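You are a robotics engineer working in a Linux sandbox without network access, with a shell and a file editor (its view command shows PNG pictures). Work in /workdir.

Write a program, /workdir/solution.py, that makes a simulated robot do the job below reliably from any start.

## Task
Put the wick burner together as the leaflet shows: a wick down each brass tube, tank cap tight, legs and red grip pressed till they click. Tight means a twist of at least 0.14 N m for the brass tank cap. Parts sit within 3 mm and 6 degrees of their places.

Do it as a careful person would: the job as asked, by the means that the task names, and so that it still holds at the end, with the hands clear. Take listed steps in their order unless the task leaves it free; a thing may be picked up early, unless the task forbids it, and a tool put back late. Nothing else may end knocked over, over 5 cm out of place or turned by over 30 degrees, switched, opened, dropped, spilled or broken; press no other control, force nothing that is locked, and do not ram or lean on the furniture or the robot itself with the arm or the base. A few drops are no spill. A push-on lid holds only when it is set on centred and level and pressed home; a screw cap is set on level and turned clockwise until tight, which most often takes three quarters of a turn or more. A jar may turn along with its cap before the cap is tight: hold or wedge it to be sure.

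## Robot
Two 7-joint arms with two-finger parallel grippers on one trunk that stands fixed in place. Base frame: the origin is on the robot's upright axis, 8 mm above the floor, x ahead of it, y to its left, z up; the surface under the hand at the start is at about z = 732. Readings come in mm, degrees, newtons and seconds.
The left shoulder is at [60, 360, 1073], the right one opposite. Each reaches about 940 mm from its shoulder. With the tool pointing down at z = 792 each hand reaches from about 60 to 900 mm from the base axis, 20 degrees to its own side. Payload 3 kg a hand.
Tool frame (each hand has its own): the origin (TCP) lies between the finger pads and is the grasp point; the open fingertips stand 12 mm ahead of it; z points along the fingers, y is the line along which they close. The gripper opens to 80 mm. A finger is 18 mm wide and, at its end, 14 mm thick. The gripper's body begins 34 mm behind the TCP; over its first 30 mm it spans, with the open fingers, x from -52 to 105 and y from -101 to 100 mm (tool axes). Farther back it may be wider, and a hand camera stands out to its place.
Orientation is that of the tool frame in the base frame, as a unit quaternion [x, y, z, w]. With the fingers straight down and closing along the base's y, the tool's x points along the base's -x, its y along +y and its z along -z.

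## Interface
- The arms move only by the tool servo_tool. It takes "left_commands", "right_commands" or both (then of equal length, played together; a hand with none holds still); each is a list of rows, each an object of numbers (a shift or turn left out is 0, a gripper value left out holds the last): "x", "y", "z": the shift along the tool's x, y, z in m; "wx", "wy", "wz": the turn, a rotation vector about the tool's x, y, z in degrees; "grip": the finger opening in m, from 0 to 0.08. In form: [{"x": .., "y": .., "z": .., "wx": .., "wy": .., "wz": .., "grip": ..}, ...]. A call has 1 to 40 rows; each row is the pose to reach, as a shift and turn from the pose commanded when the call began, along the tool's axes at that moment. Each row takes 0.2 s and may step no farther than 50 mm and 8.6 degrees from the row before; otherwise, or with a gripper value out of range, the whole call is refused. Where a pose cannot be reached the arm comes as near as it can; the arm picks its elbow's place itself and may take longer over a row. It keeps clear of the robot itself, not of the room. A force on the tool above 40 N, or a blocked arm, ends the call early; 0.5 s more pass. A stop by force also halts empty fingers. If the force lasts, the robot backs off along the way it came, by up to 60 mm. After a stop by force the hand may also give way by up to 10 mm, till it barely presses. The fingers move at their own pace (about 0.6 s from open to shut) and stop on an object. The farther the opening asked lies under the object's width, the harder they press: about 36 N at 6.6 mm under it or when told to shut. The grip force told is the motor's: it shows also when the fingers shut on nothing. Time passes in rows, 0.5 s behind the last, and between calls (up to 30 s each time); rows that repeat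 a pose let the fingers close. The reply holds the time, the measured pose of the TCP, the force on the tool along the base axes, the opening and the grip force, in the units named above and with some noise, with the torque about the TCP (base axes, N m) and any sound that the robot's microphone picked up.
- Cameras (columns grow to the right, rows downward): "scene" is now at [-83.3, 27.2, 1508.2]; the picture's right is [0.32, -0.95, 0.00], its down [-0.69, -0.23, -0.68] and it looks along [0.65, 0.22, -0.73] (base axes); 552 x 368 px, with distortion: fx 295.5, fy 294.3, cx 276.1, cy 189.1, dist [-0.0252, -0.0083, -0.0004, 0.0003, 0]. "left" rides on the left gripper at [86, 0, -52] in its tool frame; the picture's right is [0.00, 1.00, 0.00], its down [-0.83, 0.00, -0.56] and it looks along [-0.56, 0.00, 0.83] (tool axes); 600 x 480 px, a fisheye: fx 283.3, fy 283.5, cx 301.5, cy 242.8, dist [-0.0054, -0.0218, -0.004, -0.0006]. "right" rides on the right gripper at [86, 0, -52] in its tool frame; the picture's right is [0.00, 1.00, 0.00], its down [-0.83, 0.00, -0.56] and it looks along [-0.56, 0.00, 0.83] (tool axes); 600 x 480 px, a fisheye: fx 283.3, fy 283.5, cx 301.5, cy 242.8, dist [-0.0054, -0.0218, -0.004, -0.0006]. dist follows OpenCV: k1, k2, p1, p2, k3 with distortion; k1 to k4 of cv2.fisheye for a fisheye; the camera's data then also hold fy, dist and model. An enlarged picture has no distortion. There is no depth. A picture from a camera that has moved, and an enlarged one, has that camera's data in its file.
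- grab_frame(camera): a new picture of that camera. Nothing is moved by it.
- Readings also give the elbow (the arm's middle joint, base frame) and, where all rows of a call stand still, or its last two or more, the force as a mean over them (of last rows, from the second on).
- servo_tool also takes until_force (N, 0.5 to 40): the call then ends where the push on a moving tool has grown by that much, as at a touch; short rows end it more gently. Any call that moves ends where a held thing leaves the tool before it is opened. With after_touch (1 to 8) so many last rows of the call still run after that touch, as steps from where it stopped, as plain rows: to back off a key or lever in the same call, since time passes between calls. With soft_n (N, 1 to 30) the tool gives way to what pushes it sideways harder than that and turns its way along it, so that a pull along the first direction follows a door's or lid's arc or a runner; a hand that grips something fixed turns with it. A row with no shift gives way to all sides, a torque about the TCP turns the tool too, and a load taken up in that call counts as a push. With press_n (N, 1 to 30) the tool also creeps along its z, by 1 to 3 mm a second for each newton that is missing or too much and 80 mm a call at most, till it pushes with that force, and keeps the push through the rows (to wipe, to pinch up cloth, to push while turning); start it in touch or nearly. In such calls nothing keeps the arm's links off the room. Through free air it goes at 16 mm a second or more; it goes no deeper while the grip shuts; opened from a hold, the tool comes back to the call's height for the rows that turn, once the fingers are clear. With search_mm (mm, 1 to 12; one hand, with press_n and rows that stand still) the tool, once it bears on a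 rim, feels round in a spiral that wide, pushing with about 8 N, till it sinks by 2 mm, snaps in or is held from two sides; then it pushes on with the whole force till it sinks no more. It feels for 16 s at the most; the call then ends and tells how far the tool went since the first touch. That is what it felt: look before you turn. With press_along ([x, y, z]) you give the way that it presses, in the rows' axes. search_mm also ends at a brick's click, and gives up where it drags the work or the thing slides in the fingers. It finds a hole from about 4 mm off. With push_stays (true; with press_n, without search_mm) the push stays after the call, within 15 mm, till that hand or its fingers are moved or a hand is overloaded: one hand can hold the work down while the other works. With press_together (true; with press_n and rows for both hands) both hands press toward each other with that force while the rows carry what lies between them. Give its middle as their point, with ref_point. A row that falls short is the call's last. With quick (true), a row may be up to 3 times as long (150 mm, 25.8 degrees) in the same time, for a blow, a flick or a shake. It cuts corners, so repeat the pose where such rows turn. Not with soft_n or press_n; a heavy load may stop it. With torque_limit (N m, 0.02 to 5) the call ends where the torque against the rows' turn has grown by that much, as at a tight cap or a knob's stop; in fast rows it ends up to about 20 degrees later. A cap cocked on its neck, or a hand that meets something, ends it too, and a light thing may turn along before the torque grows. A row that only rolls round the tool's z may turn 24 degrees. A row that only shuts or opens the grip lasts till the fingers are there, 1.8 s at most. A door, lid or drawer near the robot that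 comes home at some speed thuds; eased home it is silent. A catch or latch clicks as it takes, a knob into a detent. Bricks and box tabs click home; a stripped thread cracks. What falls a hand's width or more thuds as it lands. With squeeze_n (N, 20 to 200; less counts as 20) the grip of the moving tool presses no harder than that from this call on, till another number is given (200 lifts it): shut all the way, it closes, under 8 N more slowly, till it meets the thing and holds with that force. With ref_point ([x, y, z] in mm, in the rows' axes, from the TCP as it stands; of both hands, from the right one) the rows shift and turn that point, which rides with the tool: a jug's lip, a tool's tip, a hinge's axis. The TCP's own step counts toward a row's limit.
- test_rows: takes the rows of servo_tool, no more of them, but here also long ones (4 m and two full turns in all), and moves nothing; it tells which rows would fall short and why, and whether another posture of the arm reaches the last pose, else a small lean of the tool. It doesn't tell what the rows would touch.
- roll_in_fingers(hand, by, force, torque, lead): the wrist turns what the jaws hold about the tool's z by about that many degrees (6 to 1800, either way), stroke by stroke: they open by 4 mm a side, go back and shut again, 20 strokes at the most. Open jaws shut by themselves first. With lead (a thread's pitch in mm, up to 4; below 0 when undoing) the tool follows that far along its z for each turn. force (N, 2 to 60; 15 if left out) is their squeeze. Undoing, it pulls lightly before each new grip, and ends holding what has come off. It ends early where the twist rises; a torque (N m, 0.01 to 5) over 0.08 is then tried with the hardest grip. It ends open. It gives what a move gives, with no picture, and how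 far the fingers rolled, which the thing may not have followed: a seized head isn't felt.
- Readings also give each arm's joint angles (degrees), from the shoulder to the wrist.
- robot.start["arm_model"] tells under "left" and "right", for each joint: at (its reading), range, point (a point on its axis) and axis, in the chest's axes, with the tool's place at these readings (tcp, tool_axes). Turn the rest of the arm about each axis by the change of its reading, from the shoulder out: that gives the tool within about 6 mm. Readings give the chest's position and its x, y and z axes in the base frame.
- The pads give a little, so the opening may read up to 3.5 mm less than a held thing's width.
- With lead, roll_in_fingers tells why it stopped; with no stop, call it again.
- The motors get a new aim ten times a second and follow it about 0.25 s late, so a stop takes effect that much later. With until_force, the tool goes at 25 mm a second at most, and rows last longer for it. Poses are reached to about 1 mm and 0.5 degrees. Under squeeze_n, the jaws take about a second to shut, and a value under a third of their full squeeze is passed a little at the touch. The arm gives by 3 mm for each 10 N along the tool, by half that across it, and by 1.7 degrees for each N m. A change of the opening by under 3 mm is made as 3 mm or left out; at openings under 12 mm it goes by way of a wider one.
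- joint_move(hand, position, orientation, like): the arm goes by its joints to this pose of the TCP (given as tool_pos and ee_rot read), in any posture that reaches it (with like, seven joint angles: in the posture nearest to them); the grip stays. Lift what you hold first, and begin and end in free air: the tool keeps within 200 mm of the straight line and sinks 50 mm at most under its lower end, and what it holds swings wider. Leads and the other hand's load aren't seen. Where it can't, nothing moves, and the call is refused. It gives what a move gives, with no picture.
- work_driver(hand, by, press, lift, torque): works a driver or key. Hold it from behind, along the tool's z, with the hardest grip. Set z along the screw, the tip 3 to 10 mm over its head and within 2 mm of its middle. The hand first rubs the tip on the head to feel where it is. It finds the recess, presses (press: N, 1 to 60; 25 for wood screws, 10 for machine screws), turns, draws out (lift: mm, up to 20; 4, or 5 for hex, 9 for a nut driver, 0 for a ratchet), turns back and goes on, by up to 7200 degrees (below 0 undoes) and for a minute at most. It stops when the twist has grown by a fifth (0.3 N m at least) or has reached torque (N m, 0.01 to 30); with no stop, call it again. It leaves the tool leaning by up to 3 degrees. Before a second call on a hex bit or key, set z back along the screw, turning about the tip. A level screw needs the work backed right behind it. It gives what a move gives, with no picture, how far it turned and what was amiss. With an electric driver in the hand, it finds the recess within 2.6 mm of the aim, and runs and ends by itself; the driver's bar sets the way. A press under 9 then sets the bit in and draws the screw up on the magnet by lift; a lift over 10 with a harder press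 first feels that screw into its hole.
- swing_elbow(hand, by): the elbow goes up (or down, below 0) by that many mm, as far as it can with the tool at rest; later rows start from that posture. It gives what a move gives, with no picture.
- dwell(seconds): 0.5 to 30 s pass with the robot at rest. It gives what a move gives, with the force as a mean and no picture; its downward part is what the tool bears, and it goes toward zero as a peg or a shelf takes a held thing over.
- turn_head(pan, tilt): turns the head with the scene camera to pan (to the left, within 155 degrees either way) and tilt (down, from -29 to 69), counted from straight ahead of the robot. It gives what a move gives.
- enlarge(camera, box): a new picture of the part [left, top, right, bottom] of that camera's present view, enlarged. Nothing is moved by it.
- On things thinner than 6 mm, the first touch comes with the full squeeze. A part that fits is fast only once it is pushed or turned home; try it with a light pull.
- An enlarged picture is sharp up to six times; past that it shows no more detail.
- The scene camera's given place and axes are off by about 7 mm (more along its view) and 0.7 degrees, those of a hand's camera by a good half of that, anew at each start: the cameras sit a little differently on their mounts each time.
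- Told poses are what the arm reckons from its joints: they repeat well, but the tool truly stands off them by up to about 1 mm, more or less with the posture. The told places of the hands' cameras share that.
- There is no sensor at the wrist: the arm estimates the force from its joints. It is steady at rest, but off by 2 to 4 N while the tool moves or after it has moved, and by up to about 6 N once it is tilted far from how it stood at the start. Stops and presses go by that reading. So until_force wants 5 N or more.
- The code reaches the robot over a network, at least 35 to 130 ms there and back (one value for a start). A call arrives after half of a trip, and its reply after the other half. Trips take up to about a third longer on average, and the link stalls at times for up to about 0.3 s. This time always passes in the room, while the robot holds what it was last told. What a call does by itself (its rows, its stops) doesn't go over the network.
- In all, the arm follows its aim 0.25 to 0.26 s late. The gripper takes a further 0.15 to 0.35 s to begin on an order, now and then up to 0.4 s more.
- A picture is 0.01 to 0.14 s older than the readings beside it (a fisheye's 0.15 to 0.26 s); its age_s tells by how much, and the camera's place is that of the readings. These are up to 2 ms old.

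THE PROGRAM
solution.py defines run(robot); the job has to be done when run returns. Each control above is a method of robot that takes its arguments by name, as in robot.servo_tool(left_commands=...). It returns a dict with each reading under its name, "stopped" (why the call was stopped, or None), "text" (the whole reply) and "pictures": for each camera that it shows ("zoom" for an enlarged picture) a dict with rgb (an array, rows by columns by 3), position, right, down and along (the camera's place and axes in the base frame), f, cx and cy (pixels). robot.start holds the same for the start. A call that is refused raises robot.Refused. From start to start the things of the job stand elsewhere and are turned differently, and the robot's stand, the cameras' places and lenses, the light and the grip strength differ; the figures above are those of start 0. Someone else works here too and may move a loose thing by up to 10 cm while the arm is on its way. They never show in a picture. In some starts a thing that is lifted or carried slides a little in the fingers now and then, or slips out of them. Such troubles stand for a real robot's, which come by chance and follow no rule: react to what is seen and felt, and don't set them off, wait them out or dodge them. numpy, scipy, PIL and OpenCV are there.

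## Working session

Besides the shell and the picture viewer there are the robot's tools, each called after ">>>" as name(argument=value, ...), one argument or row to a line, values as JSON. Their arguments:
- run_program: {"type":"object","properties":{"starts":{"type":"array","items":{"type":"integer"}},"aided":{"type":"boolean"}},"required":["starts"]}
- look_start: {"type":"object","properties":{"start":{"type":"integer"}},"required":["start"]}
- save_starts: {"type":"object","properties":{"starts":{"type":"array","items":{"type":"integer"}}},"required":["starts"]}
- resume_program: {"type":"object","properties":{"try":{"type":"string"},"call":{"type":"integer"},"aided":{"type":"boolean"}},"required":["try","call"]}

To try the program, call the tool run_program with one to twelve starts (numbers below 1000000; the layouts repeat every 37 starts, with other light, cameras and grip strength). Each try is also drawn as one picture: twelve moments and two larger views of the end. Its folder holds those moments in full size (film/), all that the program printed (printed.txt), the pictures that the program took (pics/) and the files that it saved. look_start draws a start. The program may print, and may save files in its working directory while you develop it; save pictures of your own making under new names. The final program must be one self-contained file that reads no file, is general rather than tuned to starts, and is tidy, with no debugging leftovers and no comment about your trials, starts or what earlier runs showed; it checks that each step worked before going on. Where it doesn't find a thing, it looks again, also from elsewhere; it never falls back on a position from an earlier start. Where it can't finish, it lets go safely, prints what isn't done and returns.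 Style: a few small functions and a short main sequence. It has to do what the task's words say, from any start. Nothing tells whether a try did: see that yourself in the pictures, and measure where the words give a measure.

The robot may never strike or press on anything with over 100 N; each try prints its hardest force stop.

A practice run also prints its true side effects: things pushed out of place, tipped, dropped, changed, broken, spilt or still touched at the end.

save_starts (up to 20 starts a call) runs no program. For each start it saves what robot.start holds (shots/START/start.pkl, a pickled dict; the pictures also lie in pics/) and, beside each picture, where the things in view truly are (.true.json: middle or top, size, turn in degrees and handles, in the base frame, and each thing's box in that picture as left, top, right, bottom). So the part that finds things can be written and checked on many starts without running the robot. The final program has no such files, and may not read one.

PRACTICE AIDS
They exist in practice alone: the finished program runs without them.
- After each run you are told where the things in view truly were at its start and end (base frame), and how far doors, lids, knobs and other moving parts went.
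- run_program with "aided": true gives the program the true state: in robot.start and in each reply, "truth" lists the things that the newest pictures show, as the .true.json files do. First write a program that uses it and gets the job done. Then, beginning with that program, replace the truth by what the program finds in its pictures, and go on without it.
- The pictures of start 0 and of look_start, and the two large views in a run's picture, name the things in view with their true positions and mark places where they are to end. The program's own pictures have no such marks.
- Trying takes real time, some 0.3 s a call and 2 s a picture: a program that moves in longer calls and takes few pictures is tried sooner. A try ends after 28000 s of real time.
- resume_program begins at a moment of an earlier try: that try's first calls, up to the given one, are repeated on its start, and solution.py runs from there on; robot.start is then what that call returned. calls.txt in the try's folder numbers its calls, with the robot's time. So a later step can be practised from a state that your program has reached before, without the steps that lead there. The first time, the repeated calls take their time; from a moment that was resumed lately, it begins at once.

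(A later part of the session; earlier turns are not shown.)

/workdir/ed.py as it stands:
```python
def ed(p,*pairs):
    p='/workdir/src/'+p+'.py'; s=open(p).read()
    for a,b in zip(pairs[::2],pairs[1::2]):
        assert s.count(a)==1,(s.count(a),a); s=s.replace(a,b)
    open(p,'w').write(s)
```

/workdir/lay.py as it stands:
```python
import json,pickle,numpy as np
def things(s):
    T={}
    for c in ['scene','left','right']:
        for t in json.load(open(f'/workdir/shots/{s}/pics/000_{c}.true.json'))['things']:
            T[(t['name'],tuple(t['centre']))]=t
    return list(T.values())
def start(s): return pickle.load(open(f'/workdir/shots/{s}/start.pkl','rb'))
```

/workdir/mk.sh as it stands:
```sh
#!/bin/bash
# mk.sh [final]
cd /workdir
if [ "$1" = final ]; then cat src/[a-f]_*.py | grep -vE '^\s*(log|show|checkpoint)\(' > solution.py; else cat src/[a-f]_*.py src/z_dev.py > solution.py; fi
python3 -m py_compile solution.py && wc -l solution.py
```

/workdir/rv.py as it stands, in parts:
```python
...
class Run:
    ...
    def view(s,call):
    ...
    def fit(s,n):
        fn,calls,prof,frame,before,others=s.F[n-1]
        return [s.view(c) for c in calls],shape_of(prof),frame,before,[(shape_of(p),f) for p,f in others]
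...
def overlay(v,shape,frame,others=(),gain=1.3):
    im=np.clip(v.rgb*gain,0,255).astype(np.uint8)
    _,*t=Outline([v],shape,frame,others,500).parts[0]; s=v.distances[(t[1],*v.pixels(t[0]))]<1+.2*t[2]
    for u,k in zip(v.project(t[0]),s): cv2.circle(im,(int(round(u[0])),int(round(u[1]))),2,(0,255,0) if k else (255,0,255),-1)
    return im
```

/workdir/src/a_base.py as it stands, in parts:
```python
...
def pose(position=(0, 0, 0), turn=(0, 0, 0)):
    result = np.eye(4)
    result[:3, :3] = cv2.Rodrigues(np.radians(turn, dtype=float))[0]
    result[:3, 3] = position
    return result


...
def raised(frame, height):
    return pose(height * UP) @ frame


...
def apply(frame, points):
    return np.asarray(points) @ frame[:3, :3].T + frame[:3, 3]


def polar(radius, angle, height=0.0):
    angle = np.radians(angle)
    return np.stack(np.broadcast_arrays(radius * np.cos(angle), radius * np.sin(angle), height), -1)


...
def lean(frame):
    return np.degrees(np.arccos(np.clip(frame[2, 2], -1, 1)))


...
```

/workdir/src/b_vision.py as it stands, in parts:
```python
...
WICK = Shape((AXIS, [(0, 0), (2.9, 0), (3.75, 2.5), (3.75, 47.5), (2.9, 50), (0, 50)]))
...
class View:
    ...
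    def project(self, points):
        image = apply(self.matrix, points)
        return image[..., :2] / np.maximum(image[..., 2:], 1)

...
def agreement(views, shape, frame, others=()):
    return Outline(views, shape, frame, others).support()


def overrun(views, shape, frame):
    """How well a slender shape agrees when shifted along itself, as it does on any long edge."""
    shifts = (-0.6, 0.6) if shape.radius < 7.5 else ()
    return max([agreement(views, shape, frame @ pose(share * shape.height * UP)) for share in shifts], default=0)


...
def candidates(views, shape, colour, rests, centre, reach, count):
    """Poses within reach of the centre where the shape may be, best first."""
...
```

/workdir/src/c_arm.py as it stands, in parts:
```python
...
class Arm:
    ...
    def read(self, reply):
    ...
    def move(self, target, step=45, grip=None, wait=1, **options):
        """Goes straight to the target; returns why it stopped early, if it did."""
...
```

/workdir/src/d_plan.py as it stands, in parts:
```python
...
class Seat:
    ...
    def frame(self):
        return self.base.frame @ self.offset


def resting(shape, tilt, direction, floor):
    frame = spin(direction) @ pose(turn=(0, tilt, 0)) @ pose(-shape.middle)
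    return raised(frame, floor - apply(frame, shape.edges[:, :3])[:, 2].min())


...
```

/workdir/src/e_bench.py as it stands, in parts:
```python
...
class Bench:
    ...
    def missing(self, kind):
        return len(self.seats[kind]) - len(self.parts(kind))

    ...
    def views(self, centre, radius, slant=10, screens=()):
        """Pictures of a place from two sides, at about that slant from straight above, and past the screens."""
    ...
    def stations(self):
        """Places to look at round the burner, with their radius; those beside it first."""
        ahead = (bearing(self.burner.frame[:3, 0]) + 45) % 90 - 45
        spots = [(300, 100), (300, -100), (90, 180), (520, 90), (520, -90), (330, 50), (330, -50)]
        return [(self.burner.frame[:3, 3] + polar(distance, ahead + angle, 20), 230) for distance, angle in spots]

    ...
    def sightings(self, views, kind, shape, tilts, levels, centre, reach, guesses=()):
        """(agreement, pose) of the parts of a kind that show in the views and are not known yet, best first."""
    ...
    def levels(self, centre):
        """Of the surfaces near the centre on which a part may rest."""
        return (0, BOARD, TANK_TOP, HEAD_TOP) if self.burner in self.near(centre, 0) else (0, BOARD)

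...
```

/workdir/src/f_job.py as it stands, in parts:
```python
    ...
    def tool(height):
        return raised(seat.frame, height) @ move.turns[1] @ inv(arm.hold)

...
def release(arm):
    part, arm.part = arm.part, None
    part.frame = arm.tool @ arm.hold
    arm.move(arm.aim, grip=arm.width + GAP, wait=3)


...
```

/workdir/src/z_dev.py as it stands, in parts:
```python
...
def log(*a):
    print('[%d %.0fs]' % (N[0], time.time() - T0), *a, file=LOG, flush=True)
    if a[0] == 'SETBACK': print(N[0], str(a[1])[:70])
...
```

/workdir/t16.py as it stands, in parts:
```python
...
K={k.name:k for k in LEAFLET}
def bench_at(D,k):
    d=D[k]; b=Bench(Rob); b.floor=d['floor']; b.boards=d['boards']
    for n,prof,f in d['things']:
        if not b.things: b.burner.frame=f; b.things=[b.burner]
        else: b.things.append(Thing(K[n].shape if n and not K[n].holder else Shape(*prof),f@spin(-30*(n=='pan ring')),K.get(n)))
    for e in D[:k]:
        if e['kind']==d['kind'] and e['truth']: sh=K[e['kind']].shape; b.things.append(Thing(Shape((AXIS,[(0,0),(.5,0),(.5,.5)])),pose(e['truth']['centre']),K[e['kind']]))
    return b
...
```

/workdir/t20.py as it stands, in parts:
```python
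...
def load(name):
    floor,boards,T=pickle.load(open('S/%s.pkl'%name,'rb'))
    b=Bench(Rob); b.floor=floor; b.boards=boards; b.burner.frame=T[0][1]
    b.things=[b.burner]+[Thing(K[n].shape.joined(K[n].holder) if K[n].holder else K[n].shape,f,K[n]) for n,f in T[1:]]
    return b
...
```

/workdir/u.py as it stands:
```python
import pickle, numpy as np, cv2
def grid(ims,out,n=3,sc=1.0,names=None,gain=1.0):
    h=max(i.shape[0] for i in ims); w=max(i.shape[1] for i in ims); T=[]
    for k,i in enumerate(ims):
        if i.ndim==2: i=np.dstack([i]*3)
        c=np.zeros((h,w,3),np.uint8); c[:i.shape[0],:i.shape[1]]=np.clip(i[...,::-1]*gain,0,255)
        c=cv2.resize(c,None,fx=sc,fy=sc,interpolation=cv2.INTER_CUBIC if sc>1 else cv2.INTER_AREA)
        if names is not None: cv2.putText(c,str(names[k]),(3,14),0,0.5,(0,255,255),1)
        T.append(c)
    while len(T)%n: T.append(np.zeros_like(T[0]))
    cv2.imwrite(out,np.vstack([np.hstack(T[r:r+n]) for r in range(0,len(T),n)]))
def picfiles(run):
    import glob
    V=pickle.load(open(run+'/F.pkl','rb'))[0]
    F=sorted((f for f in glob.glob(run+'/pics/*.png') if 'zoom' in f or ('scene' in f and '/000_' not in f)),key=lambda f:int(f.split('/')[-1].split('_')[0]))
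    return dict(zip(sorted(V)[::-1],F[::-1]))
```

```bash
cd /workdir && python3 - <<'E'
from ed import ed
ed('b_vision','if shape.radius < 7.5 else ()','if shape.radius < 7.5 and abs(frame[2, 2]) < 0.7 else ()','How well a slender shape agrees','How well a slender, lying shape agrees')
E
cat > t31.py <<'E'
from t16 import *
ims=[];N=[]
for a in sys.argv[2:]:
    s,k=a.split('/');k=int(k)
    r=Run('020_start'+s); D=pickle.load(open(r.dir+'/DR.pkl','rb')); d=D[k]
    b=bench_at(D,k); kind=K[d['kind']]; t=time.time(); V=[r.view(c) for c in d['views']]
    S=list(b.sightings(V,kind,kind.shape,(0,20,55,75,90),b.levels(d['spot']),d['spot'],125))[:4]
    c=np.array(d['truth']['centre'])
    print(a,d['truth']['tilt'],'z%.0f'%(c[2]-b.floor),['%.0f/%d*%.0f'%(100*sc,lean(f),norm(apply(f,kind.shape.middle)-c)) for sc,f in S],'%.0fs'%(time.time()-t),flush=True)
    for v in V+[r.view(x) for x in d['close']]:
        u=np.clip(v.project(c).astype(int),100,500); ims.append(v.rgb[u[1]-100:u[1]+100,u[0]-100:u[0]+100].copy()); N.append(a)
pickle.dump((ims,N),open('S/i%s.pkl'%sys.argv[1],'wb'))
E
export OMP_NUM_THREADS=1; python3 t31.py a 1/1 1/3 1/4 1/5 3/0 > o1.txt & python3 t31.py b 3/1 3/3 3/5 5/0 5/6 8/4 > o2.txt; wait; cat o1.txt o2.txt; python3 -c "
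import pickle;from u import grid
a=pickle.load(open('S/ia.pkl','rb'));b=pickle.load(open('S/ib.pkl','rb'));grid(a[0]+b[0],'v/a.png',8,1,a[1]+b[1])"
```

```text
1/1 90 z5 [] 28s
1/3 90 z53 ['52/56*4'] 34s
1/4 18 z74 ['46/14*4'] 32s
1/5 1 z26 [] 31s
3/0 0 z34 [] 17s
3/1 1 z72 ['56/49*112'] 32s
3/3 90 z51 [] 31s
3/5 23 z71 ['43/50*143'] 30s
5/0 1 z73 ['60/45*124', '47/36*112'] 32s
5/6 0 z35 [] 10s
8/4 0 z105 [] 26s
```

View /workdir/v/a.png

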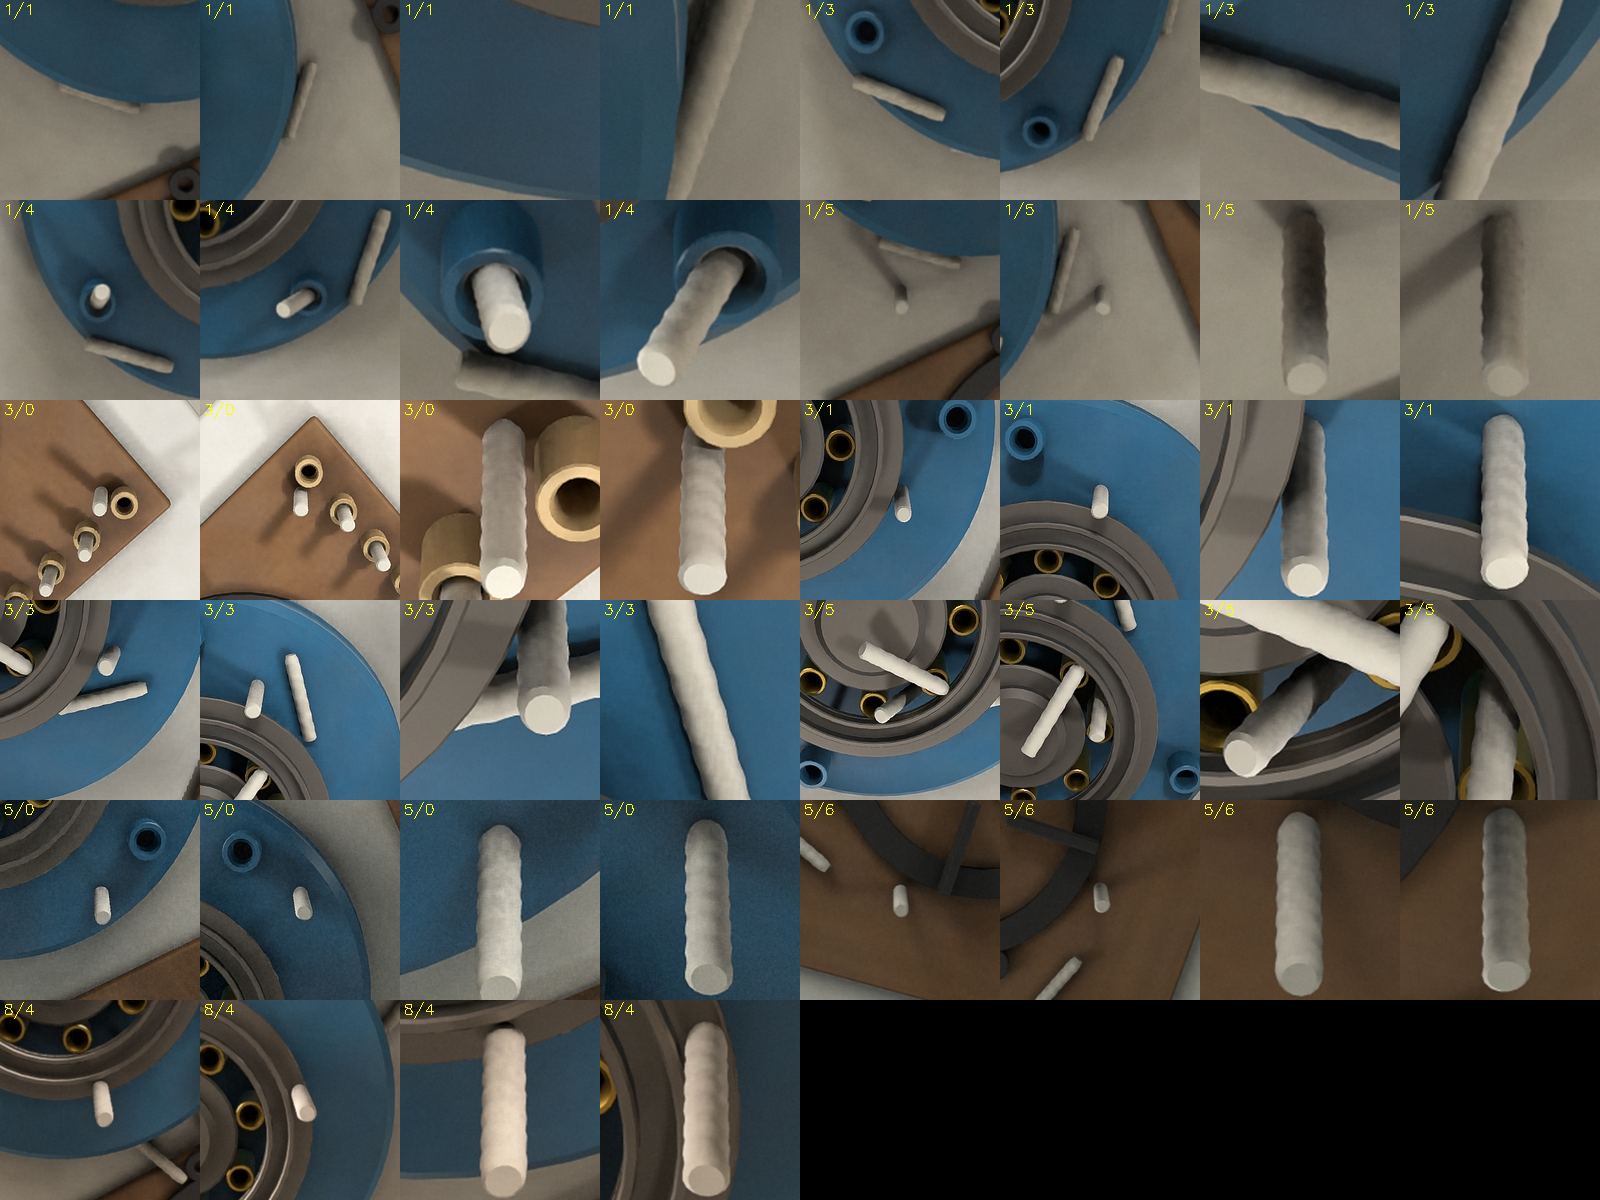

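```bash
cd /workdir && cat > t32.py <<'E'
from t16 import *
for a in sys.argv[1:]:
    s,k=a.split('/');k=int(k)
    r=Run('020_start'+s); D=pickle.load(open(r.dir+'/DR.pkl','rb')); d=D[k]
    b=bench_at(D,k); kind=K[d['kind']]; t=time.time(); V=[r.view(c) for c in d['views']]; shape=kind.shape
    rests=[resting(shape,tilt,turn,b.floor+l) for l in b.levels(d['spot']) for tilt in (0,20,55,75,90) for turn in (range(0,360,15) if tilt else [0])]
    C=candidates(V,shape,kind.colour,rests,d['spot'],125,60)
    c=np.array(d['truth']['centre'])
    print(a,d['truth']['tilt'],[(i,round(lean(f)),round(norm(apply(f,shape.middle)-c))) for i,f in enumerate(C) if norm(apply(f,shape.middle)-c)<15][:3],'%.0fs'%(time.time()-t),[(round(lean(f)),round(overrun(V,shape,f),2)) for f in C[:4]],flush=True)
E
export OMP_NUM_THREADS=1; python3 t32.py 1/1 1/3 1/4 1/5 3/0 > o1.txt & python3 t32.py 3/1 3/3 5/0 5/6 8/4 > o2.txt; wait; cat o1.txt o2.txt | sed 's/np.float[0-9]*//g'
```

```text
1/1 90 [(0, 75, 15), (4, 55, 12), (5, 75, 5)] 21s [(75, (0.22)), (90, (0.41)), (90, (0.41)), (90, (0.39))]
1/3 90 [(0, 75, 4), (1, 90, 3), (2, 90, 3)] 30s [(75, (0.18)), (90, (0.1)), (90, (0.1)), (55, (0.21))]
1/4 18 [(7, 20, 3)] 38s [(75, (0.18)), (55, (0.18)), (90, (0.14)), (90, (0.1))]
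1/5 1 [] 36s [(90, (0.2)), (90, (0.2)), (90, (0.1)), (90, (0.1))]
3/0 0 [] 20s [(75, (0.34)), (90, (0.36)), (90, (0.36)), (90, (0.41))]
3/1 1 [(43, 0, 1)] 25s [(90, (0.33)), (90, (0.33)), (90, (0.35)), (90, (0.35))]
3/3 90 [(35, 90, 1), (37, 90, 1)] 30s [(75, (0.24)), (75, (0.23)), (90, (0.21)), (90, (0.21))]
5/0 1 [(39, 0, 2)] 35s [(75, (0.21)), (90, (0.18)), (90, (0.21)), (90, (0.21))]
5/6 0 [(25, 0, 10), (32, 0, 1)] 12s [(90, (0.21)), (90, (0.17)), (90, (0.21)), (90, (0.17))]
8/4 0 [] 37s [(55, (0.18)), (55, (0.21)), (75, (0.17)), (75, (0.14))]
```

```bash
cd /workdir && python3 - <<'E'
from ed import ed
ed('e_bench','centre, reach, len(kind.places) + 5)]','centre, reach, len(kind.places) + 5 + len(rests) // 15)]',
'''        for centre, radius in [*places, (self.burner.middle, 140), *self.stations()]:
            if self.missing(kind):
                seen = self.sightings(self.views(centre, radius), kind,''','''        for (centre, radius), slant in itertools.product([*places, (self.burner.middle, 140), *self.stations()], (10, 30)):
            if self.missing(kind):
                seen = self.sightings(self.views(centre, radius, slant), kind,''')
ed('f_job','''def release(arm):
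    part, arm.part = arm.part, None
    part.frame = arm.tool @ arm.hold
''','''def release(arm, frame):
    arm.part.frame, arm.part = frame, None
''','''step=3, until_force=6)
    release(arm)
''','''step=3, until_force=6)
    release(arm, raised(arm.tool @ arm.hold, tool[2, 3] - arm.tool[2, 3]))
''','''    release(arm)
    part.frame, part.sure = move.seat.frame @ move.turns[1], True
''','''    release(arm, move.seat.frame @ move.turns[1])
    part.sure = True
''')
E
cat > x4.py <<'E'

# EXPERIMENT: the belief is shifted, as if the thing had been moved
rng = np.random.default_rng(); SEEN = set()
_pick, _place4 = pick, place
def jolt(thing):
    return pose(thing.middle + polar(rng.uniform(8, 95), rng.uniform(0, 360)), (0, 0, rng.uniform(-25, 25))) @ pose(-thing.middle)
def pick(bench, move):
    key = ('pick', move.part.kind.name)
    if key not in SEEN and not move.part.kind.holder and rng.random() < 0.6:
        move.part.frame = jolt(move.part) @ move.part.frame; log('SETBACK', 'JOLT ' + key[1])
    SEEN.add(key)
    _pick(bench, move)
def place(bench, move):
    key = ('place', move.part.kind.name, len(bench.seats[move.part.kind]))
    if key not in SEEN and rng.random() < 0.3:
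        j = jolt(bench.burner); bench.burner.frame = j @ bench.burner.frame; log('SETBACK', 'JOLT burner ' + key[1])
    SEEN.add(key)
    _place4(bench, move)
WICKS = 3
E
./mk.sh && python3 lint.py
```

```text
1287 solution.py
unknown attrs ['enlarge', 'format_exc', 'grab_frame', 'joint_move', 'process_time', 'roll_in_fingers', 'servo_tool', 'test_rows', 'time', 'turn_head', 'weakness']
unknown names []
unused ['_', '__getattr__', 'os']
unused in checkpoint {'bench'}
longest line 436
```

```bash
cd /workdir && ./mk.sh && cat x4.py >> solution.py && python3 -m py_compile solution.py
```

```text
1287 solution.py
```

>>> run_program(
  starts=[26,28,29,30,32,33,34,35],
  aided=true,
)

```text
start 26: the program did not end by itself; ended at 11774 s after 3285 calls; force stops 0; side effects: none; picture: runs/030_start26/film.png
truly, at the start (base frame, mm): wick burner tank middle [687.0, -290.0, 780.0], turned -90.0 degrees; cotton wick middle [580.0, 157.0, 771.0], turned -8.0 degrees; cotton wick middle [609.0, 152.0, 771.0], turned -8.0 degrees; cotton wick middle [639.0, 148.0, 771.0], turned -8.0 degrees; cotton wick middle [669.0, 143.0, 771.0], turned -8.0 degrees; cotton wick middle [698.0, 139.0, 771.0], turned -8.0 degrees; cotton wick middle [728.0, 135.0, 771.0], turned -8.0 degrees; cotton wick middle [758.0, 130.0, 771.0], turned -8.0 degrees; cotton wick middle [787.0, 126.0, 771.0], turned -8.0 degrees; small pierced sleeve middle [555.0, -584.0, 778.0], turned 176.0 degrees; large pierced sleeve middle [682.0, -503.0, 778.0], turned 176.0 degrees; burner jacket middle [668.0, -653.0, 790.0], turned 176.0 degrees; flame spreader middle [556.0, -509.0, 759.0], turned 176.0 degrees; pan ring middle [605.0, 19.0, 758.0], turned -91.0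 degrees; burner leg middle [512.0, -696.0, 823.0], turned 176.0 degrees; burner leg middle [561.0, -700.0, 823.0], turned 176.0 degrees
truly, at the end (base frame, mm): wick burner tank middle [687.0, -290.0, 780.0], turned -90.0 degrees; cotton wick middle [726.0, -273.0, 809.0], turned -30.0 degrees; cotton wick middle [609.0, 152.0, 771.0], turned -9.0 degrees; cotton wick middle [639.0, 148.0, 771.0], turned -9.0 degrees; cotton wick middle [669.0, 143.0, 771.0], turned -9.0 degrees; cotton wick middle [698.0, 139.0, 771.0], turned -8.0 degrees; cotton wick middle [728.0, 135.0, 771.0], turned -8.0 degrees; cotton wick middle [758.0, 130.0, 771.0], turned -9.0 degrees; cotton wick middle [787.0, 126.0, 771.0], turned -9.0 degrees; small pierced sleeve middle [555.0, -584.0, 778.0], turned 176.0 degrees; large pierced sleeve middle [682.0, -503.0, 778.0], turned 176.0 degrees; burner jacket middle [668.0, -653.0, 790.0], turned 176.0 degrees; flame spreader middle [556.0, -509.0, 759.0], turned 176.0 degrees; pan ring middle [605.0, 19.0, 758.0], turned -91.0 degrees; burner leg middle [512.0, -696.0, 823.0], turned 176.0 degrees; burner leg middle [561.0, -700.0, 823.0], turned 176.0 degrees
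48 JOLT burner wick
57 the burner is not where it should be
575 the wick is not where it should be
913 the wick is not where it should be
1303 something is in the way at the wick
1754 the wick is not in the fingers as it should be
2131 the wick is not where it should be
2548 the wick is not where it should be
2895 the wick is not where it should be
3240 the wick is not where it should be

start 28: the program ran to its end; ended at 1622 s after 682 calls; force stops 0; side effects: none; picture: runs/030_start28/film.png
truly, at the start (base frame, mm): wick burner tank middle [636.0, -298.0, 780.0], turned -107.0 degrees; cotton wick middle [619.0, 130.0, 771.0], turned -11.0 degrees; cotton wick middle [649.0, 125.0, 771.0], turned -11.0 degrees; cotton wick middle [678.0, 119.0, 771.0], turned -11.0 degrees; cotton wick middle [708.0, 113.0, 771.0], turned -11.0 degrees; cotton wick middle [737.0, 107.0, 771.0], turned -11.0 degrees; cotton wick middle [767.0, 101.0, 771.0], turned -11.0 degrees; cotton wick middle [796.0, 96.0, 771.0], turned -11.0 degrees; cotton wick middle [826.0, 90.0, 771.0], turned -11.0 degrees; small pierced sleeve middle [513.0, -595.0, 778.0], turned 169.0 degrees; large pierced sleeve middle [648.0, -529.0, 778.0], turned 169.0 degrees; burner jacket middle [617.0, -676.0, 790.0], turned 169.0 degrees; flame spreader middle [522.0, -520.0, 759.0], turned 169.0 degrees; pan ring middle [690.0, -53.0, 758.0], turned 169.0 degrees; burner leg middle [456.0, -701.0, 823.0], turned 169.0 degrees; burner leg middle [505.0, -710.0, 823.0], turned 169.0 degrees
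truly, at the end (base frame, mm): wick burner tank middle [636.0, -299.0, 780.0], turned -107.0 degrees; cotton wick middle [640.0, -342.0, 809.0], turned -47.0 degrees; cotton wick middle [679.0, -295.0, 809.0], turned -48.0 degrees; cotton wick middle [668.0, -326.0, 809.0], turned -58.0 degrees; cotton wick middle [708.0, 113.0, 771.0], turned -11.0 degrees; cotton wick middle [737.0, 107.0, 771.0], turned -11.0 degrees; cotton wick middle [767.0, 101.0, 771.0], turned -11.0 degrees; cotton wick middle [796.0, 96.0, 771.0], turned -11.0 degrees; cotton wick middle [825.0, 90.0, 771.0], turned -11.0 degrees; small pierced sleeve middle [636.0, -299.0, 848.0], turned -113.0 degrees; large pierced sleeve middle [635.0, -299.0, 848.0], turned -179.0 degrees; burner jacket middle [636.0, -299.0, 860.0], turned -157.0 degrees; flame spreader middle [637.0, -300.0, 886.0], turned -161.0 degrees; pan ring middle [629.0, -306.0, 924.0], turned 134.0 degrees; burner leg middle [731.0, -328.0, 855.0], turned -116.0 degrees; burner leg middle [563.0, -367.0, 855.0], turned -136.0 degrees
143 JOLT burner tank cap
153 the burner is not where it should be
286 JOLT small sleeve
288 the small sleeve is not where it should be
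344 JOLT flame spreader
346 the flame spreader is not where it should be
381 JOLT burner flame spreader
389 the burner is not where it should be
429 JOLT large sleeve
431 the large sleeve is not where it should be
488 JOLT burner jacket
496 the burner is not where it should be
635 JOLT burner pan ring
643 the burner is not where it should be
The burner is assembled.

start 29: the program ran to its end; ended at 1789 s after 701 calls; force stops 0; side effects: none; picture: runs/030_start29/film.png
truly, at the start (base frame, mm): wick burner tank middle [752.0, -66.0, 783.0], turned -171.0 degrees; cotton wick middle [523.0, 309.0, 774.0], turned 10.0 degrees; cotton wick middle [553.0, 314.0, 774.0], turned 10.0 degrees; cotton wick middle [582.0, 319.0, 774.0], turned 10.0 degrees; cotton wick middle [612.0, 325.0, 774.0], turned 10.0 degrees; cotton wick middle [641.0, 330.0, 774.0], turned 10.0 degrees; cotton wick middle [671.0, 335.0, 774.0], turned 10.0 degrees; cotton wick middle [700.0, 341.0, 774.0], turned 10.0 degrees; cotton wick middle [730.0, 346.0, 774.0], turned 10.0 degrees; small pierced sleeve middle [688.0, -405.0, 781.0], turned -170.0 degrees; large pierced sleeve middle [790.0, -295.0, 781.0], turned -170.0 degrees; burner jacket middle [815.0, -443.0, 793.0], turned -170.0 degrees; flame spreader middle [670.0, -332.0, 763.0], turned -170.0 degrees; pan ring middle [656.0, 164.0, 761.0], turned -170.0 degrees; burner leg middle [674.0, -525.0, 827.0], turned -170.0 degrees; burner leg middle [723.0, -516.0, 827.0], turned -170.0 degrees
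truly, at the end (base frame, mm): wick burner tank middle [749.0, -63.0, 783.0], turned -173.0 degrees; cotton wick middle [770.0, -100.0, 812.0], turned -32.0 degrees; cotton wick middle [737.0, -104.0, 812.0], turned -19.0 degrees; cotton wick middle [582.0, 319.0, 774.0], turned 10.0 degrees; cotton wick middle [612.0, 325.0, 774.0], turned 10.0 degrees; cotton wick middle [641.0, 330.0, 774.0], turned 10.0 degrees; cotton wick middle [711.0, -84.0, 812.0], turned -13.0 degrees; cotton wick middle [700.0, 341.0, 774.0], turned 10.0 degrees; cotton wick middle [730.0, 346.0, 774.0], turned 10.0 degrees; small pierced sleeve middle [749.0, -62.0, 851.0], turned -118.0 degrees; large pierced sleeve middle [749.0, -62.0, 851.0], turned -141.0 degrees; burner jacket middle [750.0, -62.0, 863.0], turned -143.0 degrees; flame spreader middle [749.0, -62.0, 890.0], turned -147.0 degrees; pan ring middle [749.0, -72.0, 927.0], turned -173.0 degrees; burner leg middle [761.0, -162.0, 858.0], turned -153.0 degrees; burner leg middle [657.0, -24.0, 858.0], turned -153.0 degrees
139 JOLT tank cap
141 the tank cap is not where it should be
173 JOLT burner tank cap
181 the burner is not where it should be
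319 JOLT small sleeve
321 the small sleeve is not where it should be
357 JOLT burner small sleeve
366 the burner is not where it should be
444 JOLT large sleeve
446 the large sleeve is not where it should be
586 JOLT burner leg
594 the burner is not where it should be
643 JOLT burner pan ring
654 the left arm falls short
The burner is assembled.

start 30: the program did not end by itself; ended at 12001 s after 3574 calls; force stops 0; side effects: none; picture: runs/030_start30/film.png
truly, at the start (base frame, mm): wick burner tank middle [731.0, -234.0, 793.0], turned -170.0 degrees; cotton wick middle [533.0, 177.0, 784.0], turned 8.0 degrees; cotton wick middle [562.0, 181.0, 784.0], turned 8.0 degrees; cotton wick middle [592.0, 185.0, 784.0], turned 8.0 degrees; cotton wick middle [622.0, 189.0, 784.0], turned 8.0 degrees; cotton wick middle [652.0, 193.0, 784.0], turned 8.0 degrees; cotton wick middle [681.0, 198.0, 784.0], turned 8.0 degrees; cotton wick middle [711.0, 202.0, 784.0], turned 8.0 degrees; cotton wick middle [741.0, 206.0, 784.0], turned 8.0 degrees; small pierced sleeve middle [679.0, -544.0, 791.0], turned -171.0 degrees; large pierced sleeve middle [784.0, -436.0, 791.0], turned -171.0 degrees; burner jacket middle [833.0, -582.0, 803.0], turned 14.0 degrees; flame spreader middle [663.0, -470.0, 772.0], turned -171.0 degrees; pan ring middle [709.0, 48.0, 771.0], turned 6.0 degrees; burner leg middle [662.0, -663.0, 836.0], turned -171.0 degrees; burner leg middle [712.0, -655.0, 836.0], turned -171.0 degrees
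truly, at the end (base frame, mm): wick burner tank middle [731.0, -234.0, 793.0], turned -170.0 degrees; cotton wick middle [754.0, -269.0, 822.0], turned -31.0 degrees; cotton wick middle [721.0, -276.0, 822.0], turned -28.0 degrees; cotton wick middle [592.0, 185.0, 784.0], turned 8.0 degrees; cotton wick middle [622.0, 189.0, 784.0], turned 8.0 degrees; cotton wick middle [652.0, 193.0, 784.0], turned 8.0 degrees; cotton wick middle [681.0, 197.0, 784.0], turned 8.0 degrees; cotton wick middle [711.0, 202.0, 784.0], turned 8.0 degrees; cotton wick middle [741.0, 206.0, 784.0], turned 8.0 degrees; small pierced sleeve middle [679.0, -544.0, 791.0], turned -171.0 degrees; large pierced sleeve middle [784.0, -436.0, 791.0], turned -171.0 degrees; burner jacket middle [833.0, -582.0, 803.0], turned 14.0 degrees; flame spreader middle [663.0, -470.0, 772.0], turned -171.0 degrees; pan ring middle [708.0, 48.0, 771.0], turned 6.0 degrees; burner leg middle [662.0, -663.0, 836.0], turned -171.0 degrees; burner leg middle [712.0, -655.0, 836.0], turned -171.0 degrees
76 JOLT burner wick
86 the burner is not where it should be
653 the wick is not where it should be
1150 the wick is not where it should be
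1624 the wick is not where it should be
2101 the wick is not where it should be
2537 the wick is not in the fingers as it should be
2973 the wick is not where it should be
3380 the wick is not where it should be

start 32: the program ran to its end; ended at 1717 s after 690 calls; force stops 0; side effects: none; picture: runs/030_start32/film.png
truly, at the start (base frame, mm): wick burner tank middle [694.0, -177.0, 781.0], turned -85.0 degrees; cotton wick middle [550.0, 246.0, 772.0], turned 2.0 degrees; cotton wick middle [580.0, 247.0, 772.0], turned 2.0 degrees; cotton wick middle [610.0, 248.0, 772.0], turned 2.0 degrees; cotton wick middle [640.0, 249.0, 772.0], turned 2.0 degrees; cotton wick middle [670.0, 251.0, 772.0], turned 2.0 degrees; cotton wick middle [700.0, 252.0, 772.0], turned 2.0 degrees; cotton wick middle [730.0, 253.0, 772.0], turned 2.0 degrees; cotton wick middle [760.0, 254.0, 772.0], turned 2.0 degrees; small pierced sleeve middle [611.0, -484.0, 779.0], turned -178.0 degrees; large pierced sleeve middle [727.0, -390.0, 779.0], turned -178.0 degrees; burner jacket middle [731.0, -540.0, 791.0], turned -178.0 degrees; flame spreader middle [603.0, -409.0, 761.0], turned -178.0 degrees; pan ring middle [698.0, 73.0, 759.0], turned 90.0 degrees; burner leg middle [580.0, -600.0, 825.0], turned -178.0 degrees; burner leg middle [630.0, -598.0, 825.0], turned -178.0 degrees
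truly, at the end (base frame, mm): wick burner tank middle [694.0, -180.0, 781.0], turned -85.0 degrees; cotton wick middle [735.0, -193.0, 810.0], turned -22.0 degrees; cotton wick middle [713.0, -217.0, 810.0], turned -20.0 degrees; cotton wick middle [732.0, -160.0, 810.0], turned -32.0 degrees; cotton wick middle [640.0, 249.0, 772.0], turned 2.0 degrees; cotton wick middle [670.0, 250.0, 772.0], turned 2.0 degrees; cotton wick middle [700.0, 252.0, 772.0], turned 2.0 degrees; cotton wick middle [730.0, 253.0, 772.0], turned 2.0 degrees; cotton wick middle [760.0, 254.0, 772.0], turned 2.0 degrees; small pierced sleeve middle [694.0, -180.0, 849.0], turned -129.0 degrees; large pierced sleeve middle [695.0, -179.0, 849.0], turned -167.0 degrees; burner jacket middle [694.0, -180.0, 861.0], turned -157.0 degrees; flame spreader middle [695.0, -179.0, 888.0], turned 167.0 degrees; pan ring middle [689.0, -172.0, 925.0], turned 34.0 degrees; burner leg middle [638.0, -97.0, 856.0], turned 176.0 degrees; burner leg middle [651.0, -270.0, 856.0], turned -125.0 degrees
132 the tank cap is not where it should be
238 JOLT red grip
240 the red grip is not where it should be
285 JOLT small sleeve
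287 the small sleeve is not where it should be
340 JOLT flame spreader
342 the flame spreader is not where it should be
394 JOLT large sleeve
396 the large sleeve is not where it should be
439 JOLT jacket
441 the jacket is not where it should be
552 JOLT burner leg
560 the burner is not where it should be
601 JOLT pan ring
603 the pan ring is not where it should be
637 JOLT burner pan ring
645 the burner is not where it should be
The burner is assembled.

start 33: the program did not end by itself; ended at 12006 s after 3442 calls; force stops 0; side effects: none; picture: runs/030_start33/film.png
truly, at the start (base frame, mm): wick burner tank middle [718.0, -248.0, 785.0], turned -89.0 degrees; cotton wick middle [585.0, 190.0, 776.0], turned -3.0 degrees; cotton wick middle [615.0, 189.0, 776.0], turned -3.0 degrees; cotton wick middle [645.0, 187.0, 776.0], turned -3.0 degrees; cotton wick middle [675.0, 186.0, 776.0], turned -3.0 degrees; cotton wick middle [705.0, 184.0, 776.0], turned -3.0 degrees; cotton wick middle [735.0, 182.0, 776.0], turned -3.0 degrees; cotton wick middle [765.0, 181.0, 776.0], turned -3.0 degrees; cotton wick middle [795.0, 179.0, 776.0], turned -3.0 degrees; small pierced sleeve middle [613.0, -549.0, 783.0], turned 179.0 degrees; large pierced sleeve middle [735.0, -462.0, 783.0], turned 179.0 degrees; burner jacket middle [730.0, -612.0, 795.0], turned 179.0 degrees; flame spreader middle [610.0, -474.0, 765.0], turned 179.0 degrees; pan ring middle [714.0, 7.0, 763.0], turned 82.0 degrees; burner leg middle [576.0, -664.0, 829.0], turned 179.0 degrees; burner leg middle [626.0, -665.0, 829.0], turned 179.0 degrees
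truly, at the end (base frame, mm): wick burner tank middle [718.0, -248.0, 785.0], turned -89.0 degrees; cotton wick middle [757.0, -230.0, 814.0], turned -41.0 degrees; cotton wick middle [757.0, -264.0, 814.0], turned -27.0 degrees; cotton wick middle [645.0, 187.0, 776.0], turned -3.0 degrees; cotton wick middle [675.0, 186.0, 776.0], turned -3.0 degrees; cotton wick middle [705.0, 184.0, 776.0], turned -3.0 degrees; cotton wick middle [735.0, 182.0, 776.0], turned -3.0 degrees; cotton wick middle [765.0, 181.0, 776.0], turned -3.0 degrees; cotton wick middle [795.0, 179.0, 776.0], turned -3.0 degrees; small pierced sleeve middle [613.0, -549.0, 783.0], turned 179.0 degrees; large pierced sleeve middle [735.0, -462.0, 783.0], turned 179.0 degrees; burner jacket middle [730.0, -612.0, 795.0], turned 179.0 degrees; flame spreader middle [610.0, -474.0, 765.0], turned 179.0 degrees; pan ring middle [714.0, 7.0, 763.0], turned 82.0 degrees; burner leg middle [576.0, -664.0, 829.0], turned 179.0 degrees; burner leg middle [626.0, -665.0, 829.0], turned 179.0 degrees
76 JOLT burner wick
86 the burner is not where it should be
597 the wick is not where it should be
1031 the wick is not where it should be
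1444 the wick is not where it should be
1828 the wick is not in the fingers as it should be
2302 the wick is not where it should be
2827 the wick is not where it should be
3206 the wick is not where it should be

start 34: the program did not end by itself; ended at 11843 s after 3408 calls; force stops 0; side effects: none; picture: runs/030_start34/film.png
truly, at the start (base frame, mm): wick burner tank middle [689.0, -43.0, 779.0], turned 175.0 degrees; cotton wick middle [572.0, 374.0, 770.0], turned 0.0 degrees; cotton wick middle [602.0, 374.0, 770.0], turned 0.0 degrees; cotton wick middle [632.0, 374.0, 770.0], turned 0.0 degrees; cotton wick middle [662.0, 374.0, 770.0], turned 0.0 degrees; cotton wick middle [692.0, 374.0, 770.0], turned 0.0 degrees; cotton wick middle [722.0, 374.0, 770.0], turned 0.0 degrees; cotton wick middle [752.0, 374.0, 770.0], turned 0.0 degrees; cotton wick middle [782.0, 374.0, 770.0], turned 0.0 degrees; small pierced sleeve middle [611.0, -350.0, 777.0], turned 180.0 degrees; large pierced sleeve middle [732.0, -261.0, 777.0], turned 180.0 degrees; burner jacket middle [755.0, -421.0, 789.0], turned 20.0 degrees; flame spreader middle [607.0, -275.0, 758.0], turned 180.0 degrees; pan ring middle [634.0, 220.0, 757.0], turned -95.0 degrees; burner leg middle [575.0, -465.0, 822.0], turned 180.0 degrees; burner leg middle [625.0, -465.0, 822.0], turned 180.0 degrees
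truly, at the end (base frame, mm): wick burner tank middle [689.0, -43.0, 779.0], turned 175.0 degrees; cotton wick middle [572.0, 375.0, 770.0], turned 0.0 degrees; cotton wick middle [602.0, 375.0, 770.0], turned 0.0 degrees; cotton wick middle [647.0, -56.0, 808.0], turned -10.0 degrees; cotton wick middle [662.0, 375.0, 770.0], turned 0.0 degrees; cotton wick middle [692.0, 375.0, 770.0], turned 0.0 degrees; cotton wick middle [722.0, 375.0, 770.0], turned 0.0 degrees; cotton wick middle [752.0, 375.0, 770.0], turned 0.0 degrees; cotton wick middle [782.0, 375.0, 770.0], turned 0.0 degrees; small pierced sleeve middle [611.0, -350.0, 777.0], turned 180.0 degrees; large pierced sleeve middle [732.0, -261.0, 777.0], turned 180.0 degrees; burner jacket middle [755.0, -421.0, 789.0], turned 20.0 degrees; flame spreader middle [607.0, -275.0, 758.0], turned 180.0 degrees; pan ring middle [634.0, 220.0, 757.0], turned -95.0 degrees; burner leg middle [575.0, -465.0, 822.0], turned 180.0 degrees; burner leg middle [625.0, -465.0, 822.0], turned 180.0 degrees
53 JOLT burner wick
61 the burner is not where it should be
500 something is in the way at the wick
937 the wick is not in the fingers as it should be
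1403 the wick is not where it should be
1809 the wick is not where it should be
2314 the wick is not in the fingers as it should be
2737 the wick is not in the fingers as it should be
3168 the wick is not where it should be

start 35: the program ran to its end; ended at 3170 s after 1117 calls; force stops 0; side effects: none; picture: runs/030_start35/film.png
truly, at the start (base frame, mm): wick burner tank middle [721.0, -233.0, 775.0], turned -87.0 degrees; cotton wick middle [550.0, 185.0, 766.0], turned 5.0 degrees; cotton wick middle [580.0, 188.0, 766.0], turned 5.0 degrees; cotton wick middle [610.0, 190.0, 766.0], turned 5.0 degrees; cotton wick middle [639.0, 192.0, 766.0], turned 5.0 degrees; cotton wick middle [669.0, 195.0, 766.0], turned 5.0 degrees; cotton wick middle [699.0, 197.0, 766.0], turned 5.0 degrees; cotton wick middle [729.0, 200.0, 766.0], turned 5.0 degrees; cotton wick middle [759.0, 202.0, 766.0], turned 5.0 degrees; small pierced sleeve middle [597.0, -558.0, 773.0], turned 176.0 degrees; large pierced sleeve middle [761.0, -441.0, 773.0], turned -177.0 degrees; burner jacket middle [768.0, -590.0, 785.0], turned -177.0 degrees; flame spreader middle [637.0, -463.0, 755.0], turned -177.0 degrees; pan ring middle [655.0, 34.0, 753.0], turned -98.0 degrees; burner leg middle [618.0, -655.0, 819.0], turned -177.0 degrees; burner leg middle [668.0, -652.0, 819.0], turned -177.0 degrees
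truly, at the end (base frame, mm): wick burner tank middle [722.0, -236.0, 775.0], turned -88.0 degrees; cotton wick middle [762.0, -251.0, 804.0], turned -54.0 degrees; cotton wick middle [740.0, -275.0, 804.0], turned -41.0 degrees; cotton wick middle [761.0, -218.0, 804.0], turned -96.0 degrees; cotton wick middle [640.0, 192.0, 766.0], turned 5.0 degrees; cotton wick middle [670.0, 195.0, 766.0], turned 5.0 degrees; cotton wick middle [699.0, 197.0, 766.0], turned 5.0 degrees; cotton wick middle [729.0, 200.0, 766.0], turned 5.0 degrees; cotton wick middle [759.0, 202.0, 766.0], turned 5.0 degrees; small pierced sleeve middle [722.0, -235.0, 843.0], turned -153.0 degrees; large pierced sleeve middle [723.0, -235.0, 843.0], turned -135.0 degrees; burner jacket middle [722.0, -236.0, 855.0], turned -160.0 degrees; flame spreader middle [722.0, -236.0, 882.0], turned -176.0 degrees; pan ring middle [719.0, -245.0, 919.0], turned 152.0 degrees; burner leg middle [674.0, -324.0, 850.0], turned -66.0 degrees; burner leg middle [670.0, -150.0, 850.0], turned -174.0 degrees
108 JOLT burner wick
116 the burner is not where it should be
659 JOLT tank cap
661 the tank cap is not where it should be
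777 JOLT red grip
780 the red grip is not where it should be
849 JOLT flame spreader
851 the flame spreader is not where it should be
894 JOLT large sleeve
896 the large sleeve is not where it should be
984 JOLT burner leg
992 the burner is not where it should be
The burner is assembled.
```

```bash
cd /workdir; cat > t33.py <<'E'
from rv import *
import re
ims=[];N=[]
for st in (26,30,33,34,35):
    R=Run('030_start%d'%st); seen=[]
    L=[(int(m[1]),float(m[2]),float(m[3])) for m in re.finditer(r"o(\d+)_inspect r3 \['([\d.]+)', '([\d.]+)'",open(R.dir+'/log.txt').read())]
    floor=R.F[0][3][2,3]
    print(st,len(L),sum(a+b>1.06 for n,a,b in L))
    for n,a,b in L:
        if a+b<1.04: continue
        f=R.F[n-1][3]; mid=apply(f,WICK.middle)
        if any(norm(mid-s)<20 for s in seen): continue
        views,shape,frame,_,others=R.fit(n)
        if max(norm(v.project(mid)-300) for v in views)>110: continue
        seen.append(mid)
        for v in views: ims.append(overlay(v,shape,frame,others,1.0)[100:500,100:500]);N.append('%d %d %.2f z%d l%d'%(st,n,agreement([v],shape,frame),mid[2]-floor,lean(frame)))
print(len(ims))
grid(ims[:100],'/workdir/v/a.png',10,0.45,N)
E
OMP_NUM_THREADS=1 python3 t33.py; tail -3 runs/030_start26/printed.txt; tail -2 runs/030_start26/log.txt | cut -c1-300
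```

```text
2548 the wick is not where it should be
2895 the wick is not where it should be
3240 the wick is not where it should be
[3278 27878s]    r t11732 {'hand': 'right', 'position': [397.88845537965426, -532.1579411445299, 1073.2978358289192], 'like': [-27, -30, 0, 148, 0, 62, -27], 'orientation': [2.6744103833999836e-05, 0.9999999967849033, 4.319258182744155e-05, -6.204310981665425e-05]} [398.3, -531.7, 1073.5] F [-1.2, 2
[3284 27990s] seek wick 0.69 [901. -99. 743.] 50 -18Traceback (most recent call last):
  File "/workdir/t33.py", line 5, in <module>
    R=Run('030_start%d'%st); seen=[]
  File "/workdir/rv.py", line 11, in __init__
    s.V,s.F=pickle.load(open(s.dir+'/F.pkl','rb')); s.files=picfiles(s.dir)
                        ~~~~^^^^^^^^^^^^^^^^^^^^^
FileNotFoundError: [Errno 2] No such file or directory: '/workdir/runs/030_start26/F.pkl'
```

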